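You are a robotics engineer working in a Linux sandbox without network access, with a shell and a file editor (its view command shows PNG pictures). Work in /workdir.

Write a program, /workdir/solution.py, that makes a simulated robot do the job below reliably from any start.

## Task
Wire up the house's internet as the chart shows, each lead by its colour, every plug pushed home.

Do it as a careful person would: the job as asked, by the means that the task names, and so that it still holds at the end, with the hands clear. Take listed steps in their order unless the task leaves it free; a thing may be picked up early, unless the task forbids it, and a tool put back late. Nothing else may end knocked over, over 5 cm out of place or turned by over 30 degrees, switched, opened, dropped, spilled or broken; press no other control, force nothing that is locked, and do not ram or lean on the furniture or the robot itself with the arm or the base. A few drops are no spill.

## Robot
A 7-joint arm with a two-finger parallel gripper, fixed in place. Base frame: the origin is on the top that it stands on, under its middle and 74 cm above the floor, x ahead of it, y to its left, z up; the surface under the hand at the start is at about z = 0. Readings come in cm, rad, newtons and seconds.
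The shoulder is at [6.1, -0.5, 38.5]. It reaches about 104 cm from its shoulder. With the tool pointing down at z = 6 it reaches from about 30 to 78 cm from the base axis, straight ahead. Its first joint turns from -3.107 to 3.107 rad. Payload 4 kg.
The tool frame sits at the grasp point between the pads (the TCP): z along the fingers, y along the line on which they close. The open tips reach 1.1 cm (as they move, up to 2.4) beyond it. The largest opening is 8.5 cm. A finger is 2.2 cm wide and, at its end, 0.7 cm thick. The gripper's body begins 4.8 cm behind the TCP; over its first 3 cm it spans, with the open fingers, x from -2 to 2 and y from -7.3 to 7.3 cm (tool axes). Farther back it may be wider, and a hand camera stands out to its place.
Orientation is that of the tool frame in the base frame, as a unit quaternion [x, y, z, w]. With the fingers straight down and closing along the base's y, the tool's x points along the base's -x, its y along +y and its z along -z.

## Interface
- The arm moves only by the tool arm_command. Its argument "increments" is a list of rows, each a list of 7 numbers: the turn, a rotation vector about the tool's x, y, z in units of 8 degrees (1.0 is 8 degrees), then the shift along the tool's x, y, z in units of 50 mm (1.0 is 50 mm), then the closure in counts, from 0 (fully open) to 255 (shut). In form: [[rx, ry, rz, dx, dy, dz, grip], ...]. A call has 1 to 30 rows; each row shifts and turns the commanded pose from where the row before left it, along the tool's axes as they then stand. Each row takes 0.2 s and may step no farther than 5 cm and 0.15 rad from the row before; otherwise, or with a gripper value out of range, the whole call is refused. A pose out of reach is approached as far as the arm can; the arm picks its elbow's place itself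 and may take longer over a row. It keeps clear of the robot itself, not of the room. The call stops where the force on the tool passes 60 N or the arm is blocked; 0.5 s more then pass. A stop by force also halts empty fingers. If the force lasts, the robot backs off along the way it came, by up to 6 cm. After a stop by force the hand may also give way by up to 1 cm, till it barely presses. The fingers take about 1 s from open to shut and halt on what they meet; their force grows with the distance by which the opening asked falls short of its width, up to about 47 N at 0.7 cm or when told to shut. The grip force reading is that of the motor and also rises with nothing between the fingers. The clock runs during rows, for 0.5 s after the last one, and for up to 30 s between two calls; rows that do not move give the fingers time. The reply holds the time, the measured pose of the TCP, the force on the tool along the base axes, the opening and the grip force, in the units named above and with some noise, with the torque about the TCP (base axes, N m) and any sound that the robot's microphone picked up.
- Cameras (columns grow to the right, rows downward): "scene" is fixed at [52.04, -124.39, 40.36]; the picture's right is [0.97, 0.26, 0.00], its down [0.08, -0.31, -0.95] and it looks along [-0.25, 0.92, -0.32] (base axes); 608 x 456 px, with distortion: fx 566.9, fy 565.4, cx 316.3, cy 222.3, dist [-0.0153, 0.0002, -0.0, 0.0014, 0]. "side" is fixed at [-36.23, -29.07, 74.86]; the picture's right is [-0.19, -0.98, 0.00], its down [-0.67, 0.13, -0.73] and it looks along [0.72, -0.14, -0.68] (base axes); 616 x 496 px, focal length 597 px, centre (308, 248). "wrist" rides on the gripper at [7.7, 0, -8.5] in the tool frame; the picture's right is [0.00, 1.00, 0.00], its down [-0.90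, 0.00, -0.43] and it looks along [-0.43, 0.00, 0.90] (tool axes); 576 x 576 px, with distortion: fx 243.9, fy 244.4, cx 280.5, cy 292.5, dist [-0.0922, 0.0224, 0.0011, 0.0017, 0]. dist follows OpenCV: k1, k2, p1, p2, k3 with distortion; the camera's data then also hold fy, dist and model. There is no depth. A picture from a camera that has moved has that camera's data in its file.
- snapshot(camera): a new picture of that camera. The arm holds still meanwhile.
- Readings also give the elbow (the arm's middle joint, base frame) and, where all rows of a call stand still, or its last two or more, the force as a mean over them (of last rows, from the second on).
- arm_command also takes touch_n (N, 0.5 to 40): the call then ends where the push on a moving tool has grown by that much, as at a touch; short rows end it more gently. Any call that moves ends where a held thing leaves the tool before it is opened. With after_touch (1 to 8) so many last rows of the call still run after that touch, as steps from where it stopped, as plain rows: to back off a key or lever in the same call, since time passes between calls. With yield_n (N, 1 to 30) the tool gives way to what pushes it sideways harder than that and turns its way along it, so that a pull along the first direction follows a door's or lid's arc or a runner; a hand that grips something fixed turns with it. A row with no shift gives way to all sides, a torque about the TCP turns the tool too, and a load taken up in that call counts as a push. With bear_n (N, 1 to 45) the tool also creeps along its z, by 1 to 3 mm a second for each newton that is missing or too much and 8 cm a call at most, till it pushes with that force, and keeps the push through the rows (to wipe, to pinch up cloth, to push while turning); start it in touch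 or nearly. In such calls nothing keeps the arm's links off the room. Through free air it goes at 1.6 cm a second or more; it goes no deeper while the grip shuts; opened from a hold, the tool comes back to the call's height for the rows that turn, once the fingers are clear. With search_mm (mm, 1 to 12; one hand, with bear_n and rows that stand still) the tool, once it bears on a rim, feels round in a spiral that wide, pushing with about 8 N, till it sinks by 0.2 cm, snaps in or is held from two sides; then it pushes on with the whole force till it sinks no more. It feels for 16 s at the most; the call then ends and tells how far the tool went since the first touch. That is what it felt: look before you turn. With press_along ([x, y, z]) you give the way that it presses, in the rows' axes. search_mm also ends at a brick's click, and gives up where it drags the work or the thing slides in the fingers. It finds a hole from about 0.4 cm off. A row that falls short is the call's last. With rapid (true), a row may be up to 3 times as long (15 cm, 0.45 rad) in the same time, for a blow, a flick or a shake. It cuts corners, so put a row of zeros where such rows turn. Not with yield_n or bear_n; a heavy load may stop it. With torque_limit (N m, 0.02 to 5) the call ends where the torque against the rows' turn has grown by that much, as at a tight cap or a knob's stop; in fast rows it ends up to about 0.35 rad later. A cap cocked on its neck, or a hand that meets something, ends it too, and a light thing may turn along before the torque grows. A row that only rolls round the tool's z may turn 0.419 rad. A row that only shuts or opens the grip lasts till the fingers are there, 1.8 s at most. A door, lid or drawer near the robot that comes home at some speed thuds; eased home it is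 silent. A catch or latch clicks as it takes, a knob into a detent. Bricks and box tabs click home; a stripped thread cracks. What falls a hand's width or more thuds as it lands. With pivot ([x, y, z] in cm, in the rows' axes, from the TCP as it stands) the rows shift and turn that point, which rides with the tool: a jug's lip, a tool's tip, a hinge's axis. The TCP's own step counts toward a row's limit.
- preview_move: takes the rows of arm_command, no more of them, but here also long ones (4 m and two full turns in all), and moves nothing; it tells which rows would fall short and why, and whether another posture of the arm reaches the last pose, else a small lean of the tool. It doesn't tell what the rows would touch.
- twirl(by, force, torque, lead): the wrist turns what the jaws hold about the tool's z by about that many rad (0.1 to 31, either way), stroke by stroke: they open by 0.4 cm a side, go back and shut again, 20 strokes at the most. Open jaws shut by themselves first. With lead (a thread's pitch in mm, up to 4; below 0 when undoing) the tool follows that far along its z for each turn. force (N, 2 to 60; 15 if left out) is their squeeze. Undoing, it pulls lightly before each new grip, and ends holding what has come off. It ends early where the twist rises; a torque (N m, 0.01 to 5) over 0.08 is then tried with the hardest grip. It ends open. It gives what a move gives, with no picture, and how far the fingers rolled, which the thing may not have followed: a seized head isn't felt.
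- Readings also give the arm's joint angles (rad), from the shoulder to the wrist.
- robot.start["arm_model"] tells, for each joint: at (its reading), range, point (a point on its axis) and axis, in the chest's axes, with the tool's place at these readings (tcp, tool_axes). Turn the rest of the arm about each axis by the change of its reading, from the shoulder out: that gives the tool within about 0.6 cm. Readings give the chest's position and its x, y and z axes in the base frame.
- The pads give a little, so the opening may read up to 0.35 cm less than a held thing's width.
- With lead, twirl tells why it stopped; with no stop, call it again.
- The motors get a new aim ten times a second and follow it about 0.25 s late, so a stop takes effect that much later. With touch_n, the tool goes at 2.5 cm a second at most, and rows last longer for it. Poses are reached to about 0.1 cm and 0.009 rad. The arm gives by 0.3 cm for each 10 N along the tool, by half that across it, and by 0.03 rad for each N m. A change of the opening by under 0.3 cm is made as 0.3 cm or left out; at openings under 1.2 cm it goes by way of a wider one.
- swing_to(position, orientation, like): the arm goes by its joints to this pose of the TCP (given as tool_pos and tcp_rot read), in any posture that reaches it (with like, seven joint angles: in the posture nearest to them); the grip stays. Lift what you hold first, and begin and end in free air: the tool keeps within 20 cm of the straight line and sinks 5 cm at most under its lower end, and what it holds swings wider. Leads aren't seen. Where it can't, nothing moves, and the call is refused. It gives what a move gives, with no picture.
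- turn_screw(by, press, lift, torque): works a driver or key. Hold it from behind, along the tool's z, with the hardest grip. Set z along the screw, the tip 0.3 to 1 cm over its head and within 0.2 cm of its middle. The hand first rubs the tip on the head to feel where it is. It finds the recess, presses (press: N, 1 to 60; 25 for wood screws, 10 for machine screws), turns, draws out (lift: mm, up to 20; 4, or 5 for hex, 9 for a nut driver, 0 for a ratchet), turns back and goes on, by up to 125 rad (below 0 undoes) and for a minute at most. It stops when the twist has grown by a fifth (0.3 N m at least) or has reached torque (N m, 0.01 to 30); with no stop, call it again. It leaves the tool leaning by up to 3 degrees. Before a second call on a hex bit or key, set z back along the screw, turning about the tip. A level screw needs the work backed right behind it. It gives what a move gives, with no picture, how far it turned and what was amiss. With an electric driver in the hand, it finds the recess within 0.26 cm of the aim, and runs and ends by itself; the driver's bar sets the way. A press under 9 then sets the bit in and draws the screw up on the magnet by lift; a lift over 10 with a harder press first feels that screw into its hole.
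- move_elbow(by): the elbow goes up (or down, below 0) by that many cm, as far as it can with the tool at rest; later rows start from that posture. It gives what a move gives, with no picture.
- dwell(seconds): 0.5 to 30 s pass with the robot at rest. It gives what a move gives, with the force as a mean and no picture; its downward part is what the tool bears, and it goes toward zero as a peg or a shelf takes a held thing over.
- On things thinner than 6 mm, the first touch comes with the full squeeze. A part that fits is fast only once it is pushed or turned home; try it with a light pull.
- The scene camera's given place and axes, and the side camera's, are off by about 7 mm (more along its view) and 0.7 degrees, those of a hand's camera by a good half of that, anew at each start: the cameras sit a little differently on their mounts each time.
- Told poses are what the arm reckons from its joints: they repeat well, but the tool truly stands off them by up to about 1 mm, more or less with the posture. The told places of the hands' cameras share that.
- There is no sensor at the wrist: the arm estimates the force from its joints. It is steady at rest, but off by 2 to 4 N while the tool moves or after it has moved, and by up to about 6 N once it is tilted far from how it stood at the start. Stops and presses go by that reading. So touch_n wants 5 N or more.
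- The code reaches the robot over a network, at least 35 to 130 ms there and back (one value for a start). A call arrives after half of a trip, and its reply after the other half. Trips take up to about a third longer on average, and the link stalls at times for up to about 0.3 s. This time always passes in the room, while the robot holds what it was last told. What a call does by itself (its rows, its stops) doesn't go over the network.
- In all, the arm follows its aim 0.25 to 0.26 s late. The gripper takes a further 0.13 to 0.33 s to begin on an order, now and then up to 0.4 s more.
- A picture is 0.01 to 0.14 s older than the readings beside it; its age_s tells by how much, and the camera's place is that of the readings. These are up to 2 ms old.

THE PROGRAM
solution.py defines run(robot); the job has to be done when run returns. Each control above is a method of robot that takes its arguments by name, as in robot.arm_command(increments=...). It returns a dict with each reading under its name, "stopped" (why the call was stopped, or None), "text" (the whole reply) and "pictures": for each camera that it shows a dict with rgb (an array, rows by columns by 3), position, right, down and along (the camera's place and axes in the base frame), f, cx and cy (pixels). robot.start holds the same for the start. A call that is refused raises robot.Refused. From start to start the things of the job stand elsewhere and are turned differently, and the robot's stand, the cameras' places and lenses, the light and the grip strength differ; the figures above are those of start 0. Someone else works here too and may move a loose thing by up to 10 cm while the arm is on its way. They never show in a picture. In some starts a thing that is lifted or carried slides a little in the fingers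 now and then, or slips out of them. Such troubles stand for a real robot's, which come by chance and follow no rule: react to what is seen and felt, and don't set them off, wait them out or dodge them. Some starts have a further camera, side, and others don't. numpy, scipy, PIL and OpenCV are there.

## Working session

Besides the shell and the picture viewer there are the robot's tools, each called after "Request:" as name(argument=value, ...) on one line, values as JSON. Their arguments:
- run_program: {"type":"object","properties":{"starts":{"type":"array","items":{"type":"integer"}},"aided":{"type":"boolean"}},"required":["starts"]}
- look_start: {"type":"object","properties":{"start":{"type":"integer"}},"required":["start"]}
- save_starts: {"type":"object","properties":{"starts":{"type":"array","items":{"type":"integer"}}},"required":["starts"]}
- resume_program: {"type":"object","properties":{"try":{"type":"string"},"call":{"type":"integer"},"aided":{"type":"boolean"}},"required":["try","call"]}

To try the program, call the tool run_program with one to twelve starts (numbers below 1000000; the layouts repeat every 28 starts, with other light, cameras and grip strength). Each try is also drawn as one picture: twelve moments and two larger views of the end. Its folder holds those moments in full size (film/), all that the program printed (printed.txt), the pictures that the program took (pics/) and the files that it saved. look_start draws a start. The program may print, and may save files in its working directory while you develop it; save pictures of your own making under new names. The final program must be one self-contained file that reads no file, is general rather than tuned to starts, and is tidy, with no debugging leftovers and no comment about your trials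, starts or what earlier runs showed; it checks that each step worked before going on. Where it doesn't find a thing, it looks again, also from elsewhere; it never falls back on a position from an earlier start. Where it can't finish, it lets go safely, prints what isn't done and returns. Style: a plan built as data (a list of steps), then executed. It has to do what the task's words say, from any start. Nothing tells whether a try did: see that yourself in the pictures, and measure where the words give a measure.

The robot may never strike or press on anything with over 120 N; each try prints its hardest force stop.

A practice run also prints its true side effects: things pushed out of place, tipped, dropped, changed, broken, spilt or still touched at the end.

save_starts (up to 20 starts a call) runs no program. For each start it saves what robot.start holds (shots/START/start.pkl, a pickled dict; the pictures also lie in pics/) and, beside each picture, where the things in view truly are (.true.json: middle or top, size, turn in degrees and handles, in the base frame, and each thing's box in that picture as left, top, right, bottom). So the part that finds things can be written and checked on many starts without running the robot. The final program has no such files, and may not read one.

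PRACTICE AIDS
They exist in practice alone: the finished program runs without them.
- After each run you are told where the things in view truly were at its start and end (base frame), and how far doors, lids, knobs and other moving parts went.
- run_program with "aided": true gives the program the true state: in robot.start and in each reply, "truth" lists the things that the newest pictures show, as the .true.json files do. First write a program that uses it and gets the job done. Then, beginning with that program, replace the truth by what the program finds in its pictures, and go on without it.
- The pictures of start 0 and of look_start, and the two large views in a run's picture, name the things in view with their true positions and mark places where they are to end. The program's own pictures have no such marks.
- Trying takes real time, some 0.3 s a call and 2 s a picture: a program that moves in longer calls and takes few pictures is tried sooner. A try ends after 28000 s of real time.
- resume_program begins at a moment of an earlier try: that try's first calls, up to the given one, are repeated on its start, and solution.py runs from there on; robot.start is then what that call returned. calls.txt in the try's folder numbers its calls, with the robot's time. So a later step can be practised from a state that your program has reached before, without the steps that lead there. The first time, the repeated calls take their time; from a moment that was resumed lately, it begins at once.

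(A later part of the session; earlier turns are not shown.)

```bash
cd /workdir && cat src/p5_leads.py src/p6_grips.py
```

```text
# ------------------------------------------------------------------ seeing the leads

# Tints as log(red / green) and log(blue / green) beside the table's wood.  Each is a line
# through its looks in glare, in plain light, in the table's glow and at a blurred edge.
TINTS = {"wood": [(-0.11, 0.19), (0.03, -0.07), (-0.15, -0.02)],
         "grey": [(-0.28, 0.50), (-0.24, 0.41)],
         "blue": [(-0.45, 0.72), (-0.80, 1.05)],
         "green": [(-0.55, 0.12), (-1.00, -0.08), (-0.60, -0.40), (-0.60, -0.05)],
         "red": [(0.45, 0.35), (0.90, 0.25), (0.65, 0.00)],
         "yellow": [(-0.20, -0.38), (-0.05, -1.20), (0.02, -0.65)]}
COLOURS = [name for name in TINTS if name != "wood"]


def block(rear, front, width, height):
    return np.array([(x, y * width / 2, z * height / 2)
                     for x in (rear, front) for y in (-1, 1) for z in (-1, 1)])


def ring(x, width):
    angles = np.radians(np.arange(0, 360, 30))
    return np.c_[np.full(12, x), width / 2 * np.cos(angles), width / 2 * np.sin(angles)]


BODY_SHAPE = block(BODY_REAR, BODY_FRONT, PLUG_WIDTH - 0.06, PLUG_HEIGHT - 0.06)
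NOSE_SHAPE = block(BODY_FRONT, NOSE_END, 1.17, 0.8)
BOOT_SHAPE = np.r_[ring(BODY_REAR, BOOT_WIDTH + 0.05), ring(BOOT_END, 0.66)]
STAND_SHAPE = np.array([(x, y, z) for x in (-14, 16) for y in (-13, 25) for z in (0, 10)], float)
STUB_SHAPE = np.r_[ring(BOOT_END, CABLE_WIDTH), ring(BOOT_END - 1.0, CABLE_WIDTH)]


def tint_of(view):
    red, green, blue = cv2.split(np.log(cv2.GaussianBlur(view.rgb.astype(np.float32), (0, 0), 0.6) + 6))
    return np.dstack([red - green, blue - green]), np.exp(np.maximum(red, green))


def distance_to_line(points, line):
    line, distances = np.array(line, np.float32), []
    for start, span in zip(line, np.diff(line, axis=0)):
        share = np.clip((points - start) @ span / (span @ span), 0, 1)
        distances.append(np.linalg.norm(points - start - share[..., None] * span, axis=-1))
    return np.min(distances, axis=0)


def hull_mask(view, points):
    mask = np.zeros(view.rgb.shape[:2], np.uint8)
    ahead = points[(points - view.place) @ view.axes[:, 2] > 1.0]
    if len(ahead) > 2:
        cv2.fillConvexPoly(mask, cv2.convexHull(view.project(ahead).round().astype(np.int32)), 1)
    return mask > 0


def finger_shapes(opening):
    """Convex pieces of the two fingers, in the tool frame."""
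    outline = hand_outline(opening)
    pieces = []
    for side in (-1, 1):
        own = outline[(outline[:, 1] * side > 0) & (np.abs(outline[:, 0]) < 2)]
        pad = np.array([(x, side * opening / 2, z) for x in (-1.1, 1.1) for z in (TIP, -2.0)])
        pieces.append(np.r_[own, pad])
    return pieces


class Sight:
    """A hand's picture sorted by colour."""

    def __init__(self, view, hand, opening, site):
        self.view = view
        tint, light = tint_of(view)
        if site.wood is None:
            table = site.pose.points(plane_grid(0, heading(0), heading(90), range(-25, 40), range(-25, -2)))
            site.wood = np.nanmedian(view.sample(np.dstack([tint, light]), table, np.nan), axis=(0, 1))
        tint = tint - site.wood[:2]
        nearest = np.argmin([distance_to_line(tint, line) for line in TINTS.values()], axis=0)
        masks = {name: nearest == i for i, name in enumerate(TINTS)}
        fingers = np.any([hull_mask(view, hand.points(piece)) for piece in finger_shapes(opening)], axis=0)
        devices = np.any([hull_mask(view, shape) for shape in site.device_shapes()], axis=0)
        rim = ndimage.binary_dilation(masks["blue"], iterations=2)
        pale = devices | hull_mask(view, STAND_SHAPE) | (cv2.blur(view.rgb[..., 1], (3, 3)) > 238)
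        masks["grey"] &= ~rim & ~pale & (light > 0.17 * site.wood[2])

        def soft(mask):
            return cv2.GaussianBlur(mask.astype(np.float32), (0, 0), 0.7)

        self.colour = {name: soft(masks[name] & ~fingers) for name in COLOURS}
        self.fingers, self.devices, self.pale = soft(fingers), soft(devices), soft(pale)

    def others(self, colour):
        """Where the other bright leads show."""
        return np.clip(sum(self.colour[name] for name in COLOURS if name not in (colour, "grey")), 0, 1)

    def hidden(self, colour):
        """Where something else may lie over a lead of this colour, or look like it."""
        return np.clip(self.others(colour) + self.fingers + (self.pale if colour == "grey" else 0), 0, 1)

    def at(self, image, points, outside=0.0):
        points = np.asarray(points)
        flat = points.reshape(-1, 3)
        padded = np.resize(flat, (-(-len(flat) // 256), 256, 3))
        return self.view.sample(image, padded, outside).ravel()[:len(flat)].reshape(points.shape[:-1])


def plug_pattern(yaw, cell):
    """Weights on a patch of the table: positive where a plug with its cable shows, negative round it."""
    steps = np.arange(-round(5 / cell), round(5 / cell) + 1) * cell
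    x, y, _ = np.moveaxis(plane_grid(0, heading(0), heading(90), steps, steps) @ level_frame(yaw), -1, 0)

    def share(rear, front, inner, outer):
        area = (x > rear) & (x < front) & (np.abs(y) >= inner) & (np.abs(y) < outer)
        return area / area.sum()

    pattern = (0.55 * share(BODY_REAR + 0.1, BODY_FRONT - 0.1, 0.3, 0.75)
               + 0.15 * share(BOOT_END, BODY_FRONT, 0, 0.3) + 0.3 * share(-4.4, BOOT_END, 0, 0.25)
               - 0.5 * share(-1.5, 2.5, 1.3, 2.0) - 0.4 * share(-3.6, -2.0, 0.7, 1.3)
               - 0.3 * share(2.9, 4.0, 0, 0.8))
    return pattern.astype(np.float32)


def spot_plugs(sights, site, colour, seated):
    """Loose plugs of one colour on the table, the likeliest first: (score, pose)."""
    cell = 0.2
    along, inward = np.arange(-50, 56, cell), np.arange(-38, 9, cell)
    grid = site.pose.points(plane_grid(0.85 * UP, heading(0), heading(90), along, inward))
    shown, weight = 0.0, 1e-3
    for sight in sights:
        hidden = np.maximum(sight.hidden(colour), sight.devices)
        for plug in seated:
            hidden = np.maximum(hidden, hull_mask(sight.view, plug.points(block(-3.0, NOSE_END, 2.2, 2.0))))
        trust = (1 - sight.view.sample(hidden, grid, 1.0)) / np.linalg.norm(grid - sight.view.place, axis=2) ** 3
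        shown = shown + 3e4 * trust * sight.view.sample(sight.colour[colour], grid)
        weight = weight + 3e4 * trust
    shown = (shown / weight).astype(np.float32)
    yaws = np.arange(0, 360, 10)
    scores = np.array([cv2.filter2D(shown, -1, plug_pattern(yaw, cell)) for yaw in yaws])
    best, found = scores.max(axis=0), []
    best[site.clearance(grid) < 0.5] = 0
    while len(found) < 4 and best.max() > 0.3:
        row, column = np.unravel_index(best.argmax(), best.shape)
        frame = site.pose.frame @ level_frame(yaws[scores[:, row, column].argmax()])
        plug = Pose(np.r_[grid[row, column, :2], PLUG_HEIGHT / 2], frame)
        found.append((float(best[row, column]), plug))
        x, y, _ = np.moveaxis(plug.local(grid), -1, 0)
        best[(np.abs(x) < 3.5) & (np.abs(y) < 1.5)] = 0
    return found


def depth_inside(view, shape, pixels):
    """How many pixels deep these pixels lie in the outline of a convex shape."""
    corners = view.project(shape)
    corners = corners[cv2.convexHull(corners.astype(np.float32), returnPoints=False)[:, 0]]
    edges = np.roll(corners, -1, axis=0) - corners
    normals = np.c_[-edges[:, 1], edges[:, 0]] / (np.linalg.norm(edges, axis=1, keepdims=True) + 1e-9)
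    return (pixels @ normals.T - (corners * normals).sum(axis=1)).min(axis=1)


def fit_plug(sights, colour, guess, slack):
    """The plug's pose whose outline fits the pictures, and the share of its body that shows there.

    slack tells how far it may be from the guess along and about its own axes.
    """
    slack = np.asarray(slack, float)

    def pose_of(x):
        return guess @ Pose(x[:3], Rotation.from_rotvec(np.radians(x[3:6])).as_matrix())

    def patches_round(plug, margin):
        patches = []
        for sight in sights:
            around = plug.points(block(BOOT_END - 0.9, NOSE_END + margin, 1.6 + 2 * margin, 1.4 + margin))
            rows, columns = np.nonzero(hull_mask(sight.view, around))
            own = sight.colour[colour][rows, columns]
            metal = np.maximum(own, sight.colour["grey"][rows, columns])
            patches.append((sight.view, np.c_[columns, rows], own, metal, 1 - sight.hidden(colour)[rows, columns],
                            1 - sight.pale[rows, columns]))
        return patches

    def layers(view, plug, pixels, swell, blur):
        return [0.5 + 0.5 * np.tanh((depth_inside(view, plug.points(shape), pixels) + swell) / blur)
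                for shape in (BODY_SHAPE, BOOT_SHAPE, STUB_SHAPE, NOSE_SHAPE)]

    def errors(x, patches, blur):
        plug, parts = pose_of(x), [2 * x[:6] / slack, [2 * x[6] / 0.4]]
        for view, pixels, own, metal, known, plain in patches:
            body, boot, stub, nose = layers(view, plug, pixels, x[6], blur)
            painted = np.maximum(np.maximum(body, boot), stub)
            nose = nose * (1 - painted)
            parts.append(known * (painted - own) * (1 - nose if colour == "grey" else 1))
            parts.append(0.4 * known * plain * (painted + nose - metal))
        return np.concatenate(parts)

    x = np.zeros(7)
    for margin, blur in ((1.2, 3.0), (0.6, 1.0)):
        patches = patches_round(pose_of(x), margin)
        x = least_squares(errors, x, args=(patches, blur), x_scale=[0.1] * 3 + [2.0] * 3 + [0.5],
                          ftol=1e-4, max_nfev=25).x
    plug, shared, either = pose_of(x), 0.0, 1e-6
    for view, pixels, own, _, known, _ in patches:
        body, boot, stub, nose = layers(view, plug, pixels, x[6], 1.0)
        painted = np.maximum(np.maximum(body, boot), stub)
        known = known * (1 - nose * (1 - painted))
        shared += (known * np.minimum(painted, own)).sum()
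        either += (known * np.maximum(painted, own)).sum()
    return plug, shared / either


def top_edges():
    """The edges round the upper face of the body and of the nose, in halves."""
    def halves(*corners):
        return [(start + (end - start) * a, start + (end - start) * b)
                for start, end in zip(np.array(corners), np.array(corners[1:]))
                for a, b in ((0.1, 0.5), (0.5, 0.9))]

    y, z = PLUG_WIDTH / 2 - 0.04, PLUG_HEIGHT / 2 - 0.03
    rear, front = BODY_REAR + 0.04, BODY_FRONT - 0.03
    body = halves((rear, y, z), (front, y, z), (front, -y, z), (rear, -y, z), (rear, y, z))
    nose = halves((1.7, 0.57, 0.38), (2.5, 0.57, 0.38), (2.5, -0.57, 0.38), (1.7, -0.57, 0.38))
    return np.array(body + nose)


def sharpen_plug(sights, colour, guess, slack):
    """Refine a plug's pose on the sharp edges of its upper faces."""
    edges, slack = top_edges(), np.asarray(slack, float)
    steps = np.arange(-5, 5.01, 0.25)
    layers = [(sight, np.sqrt(sight.view.rgb.astype(np.float32)), sight.others(colour)) for sight in sights]

    def pose_of(x):
        return guess @ Pose(x[:3], Rotation.from_rotvec(np.radians(x[3:6])).as_matrix())

    def edge_marks(sight, image, covered, plug, spread):
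        ends = sight.view.project(plug.points(edges))
        normals = unit(ends[:, 1] - ends[:, 0])[:, ::-1] * [1, -1]
        line = ends[:, :1] + (ends[:, 1:] - ends[:, :1]) * np.linspace(0, 1, 8)[:, None]
        grid = (line[:, :, None] + steps[:, None] * normals[:, None, None]).astype(np.float32)
        grid = grid.reshape(-1, len(steps), 2)
        profiles = cv2.remap(image, grid, None, cv2.INTER_CUBIC).reshape(len(edges), 8, len(steps), 3)
        slope = ndimage.gaussian_filter1d(profiles.mean(axis=1), 2.0, axis=1, order=1)
        strength = np.linalg.norm(slope, axis=2) * 4
        best = np.argmax(strength * np.exp(-0.5 * (steps / spread) ** 2), axis=1)
        for _ in range(4):
            near = np.clip(best[:, None] + [-1, 0, 1], 0, len(steps) - 1)
            best = near[np.arange(len(edges)), np.take_along_axis(strength, near, 1).argmax(axis=1)]
        weights = np.clip(strength[np.arange(len(edges)), best] / 0.8, 0, 1)
        weights *= 1 - sight.at(covered, plug.points(edges.mean(axis=1)), 1.0)
        return sight.view, ends.mean(axis=1) + steps[best, None] * normals, normals, weights

    def errors(x, marks):
        middles = pose_of(x).points(edges.mean(axis=1))
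        return np.concatenate([0.3 * x / slack, *[
            weights * ((view.project(middles) - pixels) * normals).sum(axis=1)
            for view, pixels, normals, weights in marks]])

    x = np.zeros(6)
    for spread in (2.5, 1.5, 1.0):
        marks = [edge_marks(*layer, pose_of(x), spread) for layer in layers]
        x = least_squares(errors, x, args=(marks,), loss="cauchy", f_scale=0.5, x_scale=slack).x
    return pose_of(x)


def top_fit(sight, colour, seat, gaps):
    """How well the ends and the colour of a plug's top fit a picture, if it stands out by these gaps."""
    image = cv2.GaussianBlur(np.sqrt(sight.view.rgb.astype(np.float32)), (0, 0), 0.7)
    way = unit(np.diff(sight.view.project(seat.points([[0, 0, 0], [1, 0, 0]])), axis=0)[0])
    slope = np.linalg.norm(cv2.Sobel(image, -1, 1, 0, scale=way[0] / 8)
                           + cv2.Sobel(image, -1, 0, 1, scale=way[1] / 8), axis=2)

    def mean_at(values, xs):
        top = np.array([(x, y, PLUG_HEIGHT / 2 - 0.03) for x in xs for y in (-0.3, -0.1, 0.1, 0.3)])
        return sight.at(values, seat.points(top - gaps[:, None, None] * [1, 0, 0])).mean(axis=1)

    rear, front = (np.tanh(mean_at(slope, [x]) / 0.6) for x in (BODY_REAR + 0.04, BODY_FRONT - 0.03))
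    own = np.maximum(sight.colour[colour], sight.pale) if colour == "grey" else sight.colour[colour]
    beyond = 0.0 if colour == "grey" else mean_at(own, [BODY_FRONT + 0.2, BODY_FRONT + 0.4])
    return rear + front + 2 * mean_at(own, np.linspace(BODY_REAR, BODY_FRONT - 0.2, 6)) - beyond


def seat_gap(sights, colour, seat):
    """How far a plug stands out from being home in its socket, or None if it is not there."""
    gaps = np.arange(-0.1, 1.3, 0.04)
    fits = [top_fit(sight, colour, seat, gaps) for sight in sights]
    gap = gaps[np.argmax(np.mean(fits, axis=0) - 0.1 * np.abs(gaps))]
    spine = seat.points([(x - gap, 0, 0.2) for x in np.linspace(BOOT_END - 0.5, BODY_FRONT - 0.5, 20)])
    own = np.array([sight.at(sight.colour[colour], spine) for sight in sights])
    known = 1 - np.array([sight.at(sight.hidden(colour), spine, 1.0) for sight in sights])
    return float(gap) if (own * known).sum() > 0.6 * known.sum() else None


def trace_cable(sights, colour, plug, length=16.0, step=0.5):
    """Points along a plug's cable from its boot on, as far as the pictures show it."""
    images = [(sight, np.maximum(cv2.GaussianBlur(sight.colour[colour], (0, 0), 1.2),
                                 0.45 * sight.hidden(colour))) for sight in sights]
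    bends = np.array([(side, up) for side in np.linspace(-0.24, 0.24, 7) for up in (-0.1, 0.0, 0.1)])
    offsets = lattice([0.0], np.linspace(-0.6, 0.6, 7), np.linspace(-0.6, 0.6, 3))
    paths = plug.points(offsets + [BOOT_END, 0, 0])[:, None]
    ways = np.tile(-plug.frame[:, 0], (len(paths), 1))
    totals, marks = -2.0 * np.sum(offsets ** 2, axis=1), np.zeros((len(paths), 0))
    for _ in range(round(length / step)):
        sides = unit(np.cross(UP, ways))
        onward = unit(ways[:, None] + bends[:, :1] * sides[:, None] + bends[:, 1:] * UP).reshape(-1, 3)
        parent = np.repeat(np.arange(len(ways)), len(bends))
        ends = paths[parent, -1] + step * onward
        ends[:, 2] = np.clip(ends[:, 2], CABLE_WIDTH / 2, 9.0)
        onward = unit(ends - paths[parent, -1])
        shown = np.average([sight.at(image, ends, 0.45) for sight, image in images], axis=0,
                           weights=[np.linalg.norm(ends - sight.view.place, axis=1) ** -4 for sight in sights])
        scores = totals[parent] + shown - 2.5 * np.sum((onward - ways[parent]) ** 2, axis=1)
        order = np.argsort(-scores)
        _, distinct = np.unique(np.c_[ends * 8, onward * 8][order].round(), axis=0, return_index=True)
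        kept = order[np.sort(distinct)[:120]]
        paths = np.concatenate([paths[parent[kept]], ends[kept, None]], axis=1)
        ways, totals, marks = onward[kept], scores[kept], np.c_[marks[parent[kept]], shown[kept]]
    return paths[0, :np.argmax(np.cumsum(np.r_[0, marks[0] - 0.55])) + 1]


# ------------------------------------------------------------------ choosing a grip

@dataclass(frozen=True, eq=False)
class Grip:
    """A way to hold a lead: the hand's pose in its plug's axes, and the jaws' widths."""
    part: str
    hand: Pose
    width: float
    opening: float
    cost: float
    inserts: bool = False


def make_grip(part, width, opening, forward, tip_z, pitch=0.0, roll=0.0, yaw=0.0, cost=0.0, inserts=False):
    """A grip with the fingertips so far forward and, with the plug lying flat, so high."""
    frame = hand_frame(yaw, pitch, roll)
    droop = 1.1 * abs(frame[2, 0]) + (opening / 2 + 0.7) * abs(frame[2, 1])
    rise = max(tip_z, droop + (0.12 if roll == 0 else -0.04)) - PLUG_HEIGHT / 2
    tips = np.array([forward, -rise * np.tan(np.radians(roll)) * np.cos(np.radians(yaw)), rise])
    return Grip(part, Pose(tips - TIP * frame[:, 2], frame), width, opening, cost, inserts)


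def plug_grips():
    grips = []
    for opening, tight in ((2.7, 0.0), (2.1, 0.1)):
        for pitch in (10, 20, 30, 38):
            for tip_z, high in ((0.4, 0.0), (0.58 + 1.1 * np.sin(np.radians(min(pitch, 20))), 0.05)):
                grips.append(make_grip("body", PLUG_WIDTH, opening, -0.45 + pitch / 150, tip_z, pitch,
                                       cost=tight + high + ((pitch - 10) / 40) ** 2, inserts=True))
    for roll in (0, 8, -8, 14, -14, 18, -18, -21, -23, -25):
        grips.append(make_grip("boot", BOOT_WIDTH, 1.9 if abs(roll) < 10 else 1.45, -2.75, 0.4, roll=roll,
                               cost=1.0 + (roll / 35) ** 2, inserts=True))
    for yaw in (0, 180):
        for pitch in (0, 25, -20):
            lean = abs(pitch) / 100
            grips += [make_grip("body", PLUG_WIDTH, 2.4, forward, 0.7, pitch, yaw=yaw, cost=lean)
                      for forward in (-1.8, -0.3, 1.4)]
            grips.append(make_grip("nose", 1.17, 1.8, 2.5, 0.55, pitch, yaw=yaw, cost=0.3 + lean))
            grips.append(make_grip("boot", BOOT_WIDTH, 1.6, -2.8, 0.3, pitch, yaw=yaw, cost=0.2 + lean))
        grips += [make_grip("boot", BOOT_WIDTH, 1.45, -2.75, 0.4, roll=roll, yaw=yaw, cost=0.5)
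                  for roll in (-25, -15, 15, 25)]
    return grips


GRIPS = plug_grips()


def cable_grips(plug, cable):
    """Grips on the cable behind a plug."""
    grips = []
    for i in range(4, len(cable) - 2, 2):
        tips = np.r_[cable[i, :2], max(cable[i, 2] - 0.8, 0.08)]
        for yaw in yaw_of(cable[i - 2] - cable[i + 2]) + np.array([0, 180]):
            hand = Pose(tips + TIP * UP, hand_frame(yaw))
            grips.append(Grip("cable", plug.inverse() @ hand, CABLE_WIDTH, 1.8, 0.5 + 0.02 * i))
    return grips


class Clutter:
    """What pictures from several sides show of other cables and plugs round one plug."""

    def __init__(self, sights, colour, plug, seated):
        self.cable = trace_cable(sights, colour, plug)
        self.seated = seated
        self.layers = []
        for sight in sights:
            nose, body = (ndimage.binary_dilation(np.any([hull_mask(sight.view, plug.points(shape)) for shape in shapes],
                                                         axis=0), iterations=2)
                          for shapes in ([NOSE_SHAPE], [BODY_SHAPE, BOOT_SHAPE]))
            hides_below = np.zeros(nose.shape, np.float32)
            for point, pixel in zip(self.cable, sight.view.project(self.cable).round().astype(int).tolist()):
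                cv2.circle(hides_below, pixel, 8, point[2] + 0.2, -1)
            hides_below[nose | body] = plug.place[2] + 0.5
            shown = np.dstack([sight.colour[name] * (hides_below == 0 if name == colour else ~nose if name == "grey" else 1)
                               for name in COLOURS])
            hides_below[shown.sum(axis=2) + nose * sight.colour["grey"] + sight.fingers + sight.pale > 0.55] = np.inf
            self.layers.append((sight.view, np.pad(shown, ((1, 1), (1, 1), (0, 0))),
                                np.pad(hides_below, 1, constant_values=np.inf)))

    def fill(self, points):
        """How surely each point lies in something: no picture sees past it, and two agree on its colour."""
        closed, votes = True, 0.0
        for view, shown, hides_below in self.layers:
            columns, rows = np.clip(view.project(points).round().astype(int) + 1, 0,
                                    np.array(hides_below.shape[::-1]) - 1).T
            closed = closed & (points[:, 2] < hides_below[rows, columns])
            votes = votes + shown[rows, columns]
        fill = closed * np.clip(votes.max(axis=1) - 0.8, 0, 1)
        for plug in self.seated:
            fill[np.all(np.abs(plug.local(points)) < [2.6, 0.9, 0.8], axis=1)] = 3.0
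        return fill

    def against(self, hand, grip):
        """About how many cables are in the way of the open fingers."""
        across = np.arange(0.1, grip.opening / 2 + 0.9, 0.2)
        local = lattice(np.linspace(-1.1, 1.1, 6), np.r_[-across, across], TIP - np.arange(0.3, 5.0, 0.25))
        weights = np.where(local[:, 2] < TIP - 1.3, 0.5, np.abs(local[:, 1]) > grip.width / 2)
        return float(weights @ self.fill(hand.points(local))) / 25

    def over(self, plug):
        """About how many cables lie or hang over a plug."""
        column = lattice(np.arange(-2.6, 2.8, 0.25), np.linspace(-1.0, 1.0, 7), np.arange(0.45, 4.5, 0.25))
        level = Pose(plug.place, level_frame(yaw_of(plug.frame[:, 0])))
        return float(self.fill(level.points(column)).sum()) / 100
```

```bash
cd /workdir && cat src/p7_job.py src/p9_plan.py dev_head.py
```

```text
# ------------------------------------------------------------------ looking round

CLEAR_Z = 15.0                  # of the TCP: above the devices
OVERVIEW_STATIONS = (-24, -11, 2, 15, 28, 40)
# Directions from a plug to the camera, in the site's axes.
CLOSE_DIRECTIONS = [(0.45, -0.55, 1.0), (0.0, 0.0, 1.0), (-0.45, -0.55, 1.0)]
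CLEAR_SCORE = 0.68              # of a plug that shows plainly


@dataclass
class End:
    """A loose end of a lead."""
    colour: str
    socket: tuple       # where it is to go
    plug: Pose
    mate: np.ndarray    # where the lead's other plug is
    shows: bool         # whether the plug was seen, or only the cable that leads to it

    @property
    def side(self):
        """-1 for the lead's left end, 1 for its right."""
        return 2 * CHART[self.colour].index(self.socket) - 1


class Lookout:
    """Takes the hand's camera over the table and finds the loose ends of the leads."""

    def __init__(self, arm, site):
        self.arm, self.site = arm, site
        self.seated = {}        # socket: colour
        self.last_seen = {}     # colour: place along the row
        self.overviews = {}     # station: sight, since anything was last touched
        self.phantoms = []      # places where a plug seemed to be, and was not

    def seated_plugs(self, colour=None):
        return [self.site.seat(socket) for socket, name in self.seated.items() if colour in (None, name)]

    def empty_sockets(self, colour):
        return [socket for socket in CHART[colour] if socket not in self.seated]

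    def route(self, goal, floor=5.0):
        """Poses that lead to a goal, straight if that is clear and else over the top."""
        start = self.arm.pose
        direct = [drawn_in(pose) for pose in between(start, goal, 3.0)]
        if all(self.site.admits(pose, self.arm.width, 0.1, floor) for pose in direct):
            return [drawn_in(pose) for pose in between(start, goal, 12.0)]
        up, over = (pose.at_height(max(pose.place[2], CLEAR_Z)) for pose in (start, goal))
        half_turn = turn(UP, (self.site.turn_of(goal) - self.site.turn_of(start)) / 2)
        middle = Pose((up.place + over.place) / 2, half_turn @ start.frame)
        return [drawn_in(pose) for pose in (up, *between(up, middle, 12.0), *between(middle, over, 12.0), goal)]

    def unwind(self, limit):
        """Go high over the table and take up the plain posture, if the arm has drifted far from it."""
        arm = self.arm
        if arm.winding() > limit:
            log("  unwind", arm.joints)  # DEV
            high = self.site.hand(np.clip(self.site.along(arm.pose.place), -5, 15), -20, 34)
            arm.move(drawn_in(arm.pose.at_height(max(arm.pose.place[2], CLEAR_Z))),
                     drawn_in(Pose(high.place, arm.pose.frame)), within=4.0)
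            arm.unwind(high)

    def sight(self):
        return Sight(self.arm.look(), self.arm.pose, max(self.arm.width, 1.0), self.site)

    def sight_from(self, poses):
        """A picture from the first of these poses that the arm can get to, or None."""
        poses = (pose for pose in poses if within_reach(pose, 0.8) and self.site.admits(pose, 3.0, 0.8, 5.5))
        for pose in islice(poses, 6):
            if self.arm.can_follow(*self.route(pose)):
                self.arm.move(*self.route(pose), within=1.0)
                return self.sight()
        return None

    def overview(self, along, inward=-13.0):
        """Add a picture from high above the station next to this place."""
        station = min(OVERVIEW_STATIONS, key=lambda station: abs(station - along)), inward
        if station not in self.overviews:
            self.arm.grip = grip_for(2.7)
            self.unwind(1.0)
            target = self.site.pose.points([*station, 0])
            sight = self.sight_from(camera_pose(target, self.site.yaw + yaw, 3, roll, 35, 14)
                                    for roll in (0, -15, 15, -30, -40) for yaw in (0, -25))
            if sight:
                self.overviews[station] = sight

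    def close_sights(self, place, directions=CLOSE_DIRECTIONS):
        """Pictures of a place from near, from several directions."""
        poses = [camera_pose(place, self.site.yaw + yaw, pitch, roll, distance, aside)
                 for distance in (19, 22) for yaw in (0, -30, 30, -60) for pitch in (5, 20, 35)
                 for roll in (0, -12, 12, -25, 25, -40) for aside in (5, 18, 30)]
        cameras = np.array([pose.points(CAMERA) for pose in poses]) - place
        effort = (np.linalg.norm(cameras, axis=1)
                  + [angle_between(pose.frame, hand_frame(self.site.yaw, 5)) / 8 for pose in poses])
        sights = []
        for direction in unit(np.array(directions)) @ self.site.pose.frame.T:
            cost = effort + np.degrees(np.arccos(np.clip(unit(cameras) @ direction, -1, 1)))
            for sight in sights:
                cost += 200 * (unit(cameras) @ unit(sight.view.place - place) > np.cos(np.radians(20)))
            sights += filter(None, [self.sight_from(poses[i] for i in np.argsort(cost) if cost[i] < 150)])
        return sights

    def plugs_in_view(self, colour, least_score):
        """The loose plugs of a colour that the overviews show, the likeliest first."""
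        found = spot_plugs(self.overviews.values(), self.site, colour, self.seated_plugs())
        return [plug for score, plug in found if score > least_score
                and all(np.linalg.norm(plug.place - place) > 2.0 for place in self.phantoms)]

    def far_end(self, colour, plug, least_length):
        """About where a lead's other plug lies, by following the cable from this one; or None."""
        cable = trace_cable(list(self.overviews.values()), colour, plug, CABLE_LENGTH + 2.0)
        log("  traced", len(cable) / 2, self.site.pose.local(cable[-1]))  # DEV
        if np.linalg.norm(np.diff(cable, axis=0), axis=1).sum() < least_length:
            return None
        near = [other for other in self.plugs_in_view(colour, 0.5) if np.linalg.norm(other.place - cable[-1]) < 2.5]
        return near[0] if near else Pose(cable[-1], level_frame(yaw_of(cable[-1] - cable[-5])))

    def loose_ends(self, colour):
        """A lead's loose ends by their sockets; it looks from more places till it has them all."""
        sockets, anchors = self.empty_sockets(colour), self.seated_plugs(colour)
        stations = sorted(OVERVIEW_STATIONS, key=lambda along: abs(along - self.last_seen.get(colour, 0)))
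        for count, station in enumerate([(along, inward) for inward in (-13, -26) for along in stations], 1):
            self.overview(*station)
            if count < 2 or not self.overviews:
                continue
            plugs = self.plugs_in_view(colour, CLEAR_SCORE if count < 6 else 0.55)[:len(sockets)]
            shown = len(plugs)
            if count >= 3 and len(plugs + anchors) == 1:
                plugs += filter(None, [self.far_end(colour, (plugs + anchors)[0], 34.0 if count < 6 else 10.0)])
            if len(plugs) == len(sockets):
                break
        else:
            raise Trouble("its loose plugs are not to be seen")
        first, second = plugs + anchors
        rightness = (first.local(second.place)[1] - second.local(first.place)[1]
                     + 0.3 * (self.site.along(first.place) - self.site.along(second.place)))
        self.last_seen[colour] = np.mean([self.site.along(plug.place) for plug in plugs])
        log("  ends", count, [np.round(self.site.pose.local(p.place)[:2]).tolist() for p in plugs], "" if shown == len(plugs) else "TRACED")  # DEV
        return {socket: End(colour, socket, plug, mate.place, i < shown) for i, (socket, plug, mate) in
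                enumerate(zip(sockets[::-1] if rightness > 0 else sockets, plugs, (second, first)))}

    def examine(self, end):
        """Find a plug's exact pose; gives the least opening that fits over it, and the clutter round it."""
        colour, rough = end.colour, end.plug
        sights = self.close_sights(rough.place)
        nearest = sorted(self.overviews.values(), key=lambda sight: np.linalg.norm(sight.view.place - rough.place))
        sights += nearest[:3 - len(sights)]
        slack = (2.0, 2.0, 1.0, 25, 15, 30)
        plug, share = fit_plug(sights, colour, rough, slack)
        if share < 0.75:
            others = [rough @ Pose(np.zeros(3), level_frame(180)), rough.shifted(1.5 * UP)]
            plug, share = max([(plug, share), *(fit_plug(sights, colour, guess, slack) for guess in others)],
                              key=lambda fit: fit[1])
        if share < 0.6:
            log("  phantom", share)  # DEV
            if end.shows:
                self.phantoms.append(rough.place)
                raise Trouble("the plug is not where it was seen")
            return None, Clutter(sights, colour, rough, self.seated_plugs())
        plug = sharpen_plug(sights, colour, plug, (0.4, 0.4, 0.4, 12, 6, 4))
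        yaw, pitch, roll = Rotation.from_matrix(plug.frame).as_euler("ZYX", degrees=True)
        note("examine", colour=colour, place=plug.place, frame=plug.frame, n=len(sights))  # DEV
        log("  plug", self.site.pose.local(plug.place).round(1), np.round([wrap(yaw - self.site.yaw), pitch, roll]), "q", share, vs_truth(self.arm, colour, plug))  # DEV
        end.plug, end.shows = Pose(plug.place, level_frame(yaw) @ turn([0, 1, 0], pitch)), True
        if plug.place[2] < PLUG_HEIGHT / 2 + 0.12 and abs(pitch) < 2.5:
            end.plug = Pose(np.r_[plug.place[:2], PLUG_HEIGHT / 2], level_frame(yaw))
        opening = PLUG_WIDTH + 0.35 + PLUG_HEIGHT * np.sin(np.radians(np.clip(abs(roll) - 6, 0, 22)))
        return opening, Clutter(sights, colour, plug, self.seated_plugs())

    def crowding(self, end, cable, spots):
        """For poses of a plug on the table, the share of the room round it that other things take."""
        cell, corner = 0.4, np.array([-50.0, -36.0])
        grid = self.site.pose.points(plane_grid(np.r_[corner, 0], cell * heading(90), cell * heading(0),
                                                range(100), range(275)))
        own = np.r_[end.plug.points([(2, 0, 0), (0, 0, 0), (-1.5, 0, 0)]), cable]
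        apart = np.linalg.norm(grid[:, :, None, :2] - own[:, :2], axis=3).min(axis=2) > 2.0
        layers = np.ones((5, *apart.shape))
        for sight in self.overviews.values():
            others = sight.fingers + sum(sight.colour[name] for name in COLOURS if name != end.colour)
            unseen = np.linalg.norm((grid - sight.view.place)[..., :2], axis=2) > 26.0
            for layer, z in zip(layers, (0.3, 1.0, 1.7, 2.4, 3.1)):
                np.minimum(layer, unseen + sight.at(others, grid + z * UP, 1.0)
                           + apart * sight.at(sight.colour[end.colour], grid + z * UP), out=layer)
        patch = lattice(np.arange(-4, 2.6, cell), np.arange(-2.6, 2.7, cell), [0.0])
        cells = (self.site.pose.local([spot.points(patch) for spot in spots])[..., :2] - corner) / cell
        return ndimage.map_coordinates(layers.max(axis=0), np.moveaxis(cells, -1, 0), order=0, cval=1.0).mean(axis=1)


# ------------------------------------------------------------------ the plan

def build_plan():
    """The steps of the job, each an action with its arguments.

    A cable that lies under another one snags, so the way is cleared before each lead is laid.
    The two ends that have only a short way go in first, which keeps their leads from being
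    dragged about.  The later rounds do only what the inspection has found amiss.
    """
    early = [("yellow", ("router", "WAN")), ("blue", ("rooms", "102"))]
    leads = [("grey", ("rooms", "106"), ("router", "4")),
             ("blue", ("router", "1"), ("rooms", "102")),
             ("red", ("router", "3"), ("rooms", "101")),
             ("green", ("rooms", "104"), ("router", "2")),
             ("yellow", ("modem", "LAN"), ("router", "WAN"))]
    anchoring = [(action, *end) for end in early
                 for action in (Electrician.uncross, Electrician.make_way, Electrician.connect)]
    wiring = [(action, *lead) for lead in leads for action in (Electrician.make_way, Electrician.connect)]
    return [(Electrician.survey,), *anchoring, *3 * [*wiring, (Electrician.inspect,)]]


def run(robot):
    robot = Spy(robot)  # DEV
    job = Electrician(robot)
    for action, *arguments in build_plan():
        try:
            action(job, *arguments)
        except (Trouble, robot.Refused) as trouble:
            print(f"{action.__name__}: {trouble}")
            log("STEP FAILED", action.__name__, trouble)  # DEV
            if job.site is None:
                break
        except Exception:  # DEV
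            import traceback; log("FATAL", traceback.format_exc()); break  # DEV
    job.finish()
    log("END seated", len(job.seated), job.inspected, "t", robot.last["t"], "snaps", len(_REC["snaps"])); dump()  # DEV
# ---- development harness
import pickle as _pk, time as _tm
_LOG = open('log.txt', 'w'); _REC = {'snaps': [], 'notes': [], 'calls': [], 'trace': []}
def _fmt(a): return ' '.join(str(np.round(x, 2).tolist()) if isinstance(x, (np.ndarray, float, np.floating)) else str(x) for x in a)
def log(*a):
    _LOG.write(_fmt(a) + '\n'); _LOG.flush()
def trace(*a): _REC['trace'].append((len(_REC['snaps']), _fmt(a)))
def note(kind, **kw):
    _REC['notes'].append(dict(kind=kind, snap=len(_REC['snaps']), **kw))
_KEYS = ('t','tool_pos','tcp_rot','force','mean force','wrist_torque','width','finger_force','joint angles','elbow','chest position','chest axes',"joints allow a turn about the tool's z of",'stops so far')
class Spy:
    def __init__(s, r, drop_side=False):
        s._r = r; s.start = dict(r.start); s.Refused = r.Refused; s.truth = r.start.get('truth'); s.n = 0; s.last = r.start; s.seen = set()
        if drop_side: s.start['pictures'] = {k: v for k, v in r.start['pictures'].items() if k != 'side'}
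    def __getattr__(s, name):
        f = getattr(s._r, name)
        def g(**kw):
            s.n += 1
            rep = f(**kw)
            if name == 'snapshot':
                s.truth = rep.get('truth')
                _REC['snaps'].append(dict(call=s.n, truth=s.truth, cam=kw['camera'], tool=(s.last['tool_pos'], s.last['tcp_rot']), width=s.last['width'], pic={k: v for k, v in rep['pictures'][kw['camera']].items() if k != 'rgb'}))
            elif name != 'preview_move':
                s.last = rep
                _REC['calls'].append((s.n, name, rep['t'], rep['tool_pos'], rep['tcp_rot'], rep['force'], rep['width'], rep['joint angles'], rep['elbow'], rep['stopped']))
                ex = []
                for l in rep['text'].split('\n'):
                    if l.split(':')[0] in _KEYS or (('hardest' in l or 'leant' in l) and l in s.seen): continue
                    s.seen.add(l); ex.append(l.replace('the force on the tool changed by as much as was asked', 'touch').split('; the commanded')[0][:130])
                if ex: log('    [%d %s]' % (s.n, name[:4]), ' | '.join(ex))
            elif 'would fall short' in rep: _REC['trace'].append((len(_REC['snaps']), 'preview ' + str(rep['would fall short'])[:300]))
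            return rep
        return g
def dump(): _pk.dump(_REC, open('rec.pkl', 'wb'))
def fr_state(site, arm): return dict(fronts={k: (f.foot, f.yaw) for k, f in site.fronts.items()}, mount=arm.mount)

def vs_truth(job, colour, plug):
    ts = [t for t in (job.robot.truth or []) if t['name'] == colour + ' plug']
    if not ts: return ''
    t = min(ts, key=lambda t: np.linalg.norm(t['centre'] - plug.place))
    d = plug.local(t['centre']) - [0.06, 0, 0]; dy = (t['yaw'] + 90 - yaw_of(plug.frame[:, 0]) + 90) % 180 - 90
    if np.abs(d).max() < 0.15 and abs(dy) < 3.5: return 'ok'
    return 'TRUE d=%s yaw%+.0f tilt%d' % (np.round(d, 2).tolist(), dy, t['tilt'])
def dev_held(job, colour):
    job.arm.look(); v = vs_truth(job, colour, job.arm.pose @ job.held)
    if v not in ('ok', ''): log('  held', v)
```

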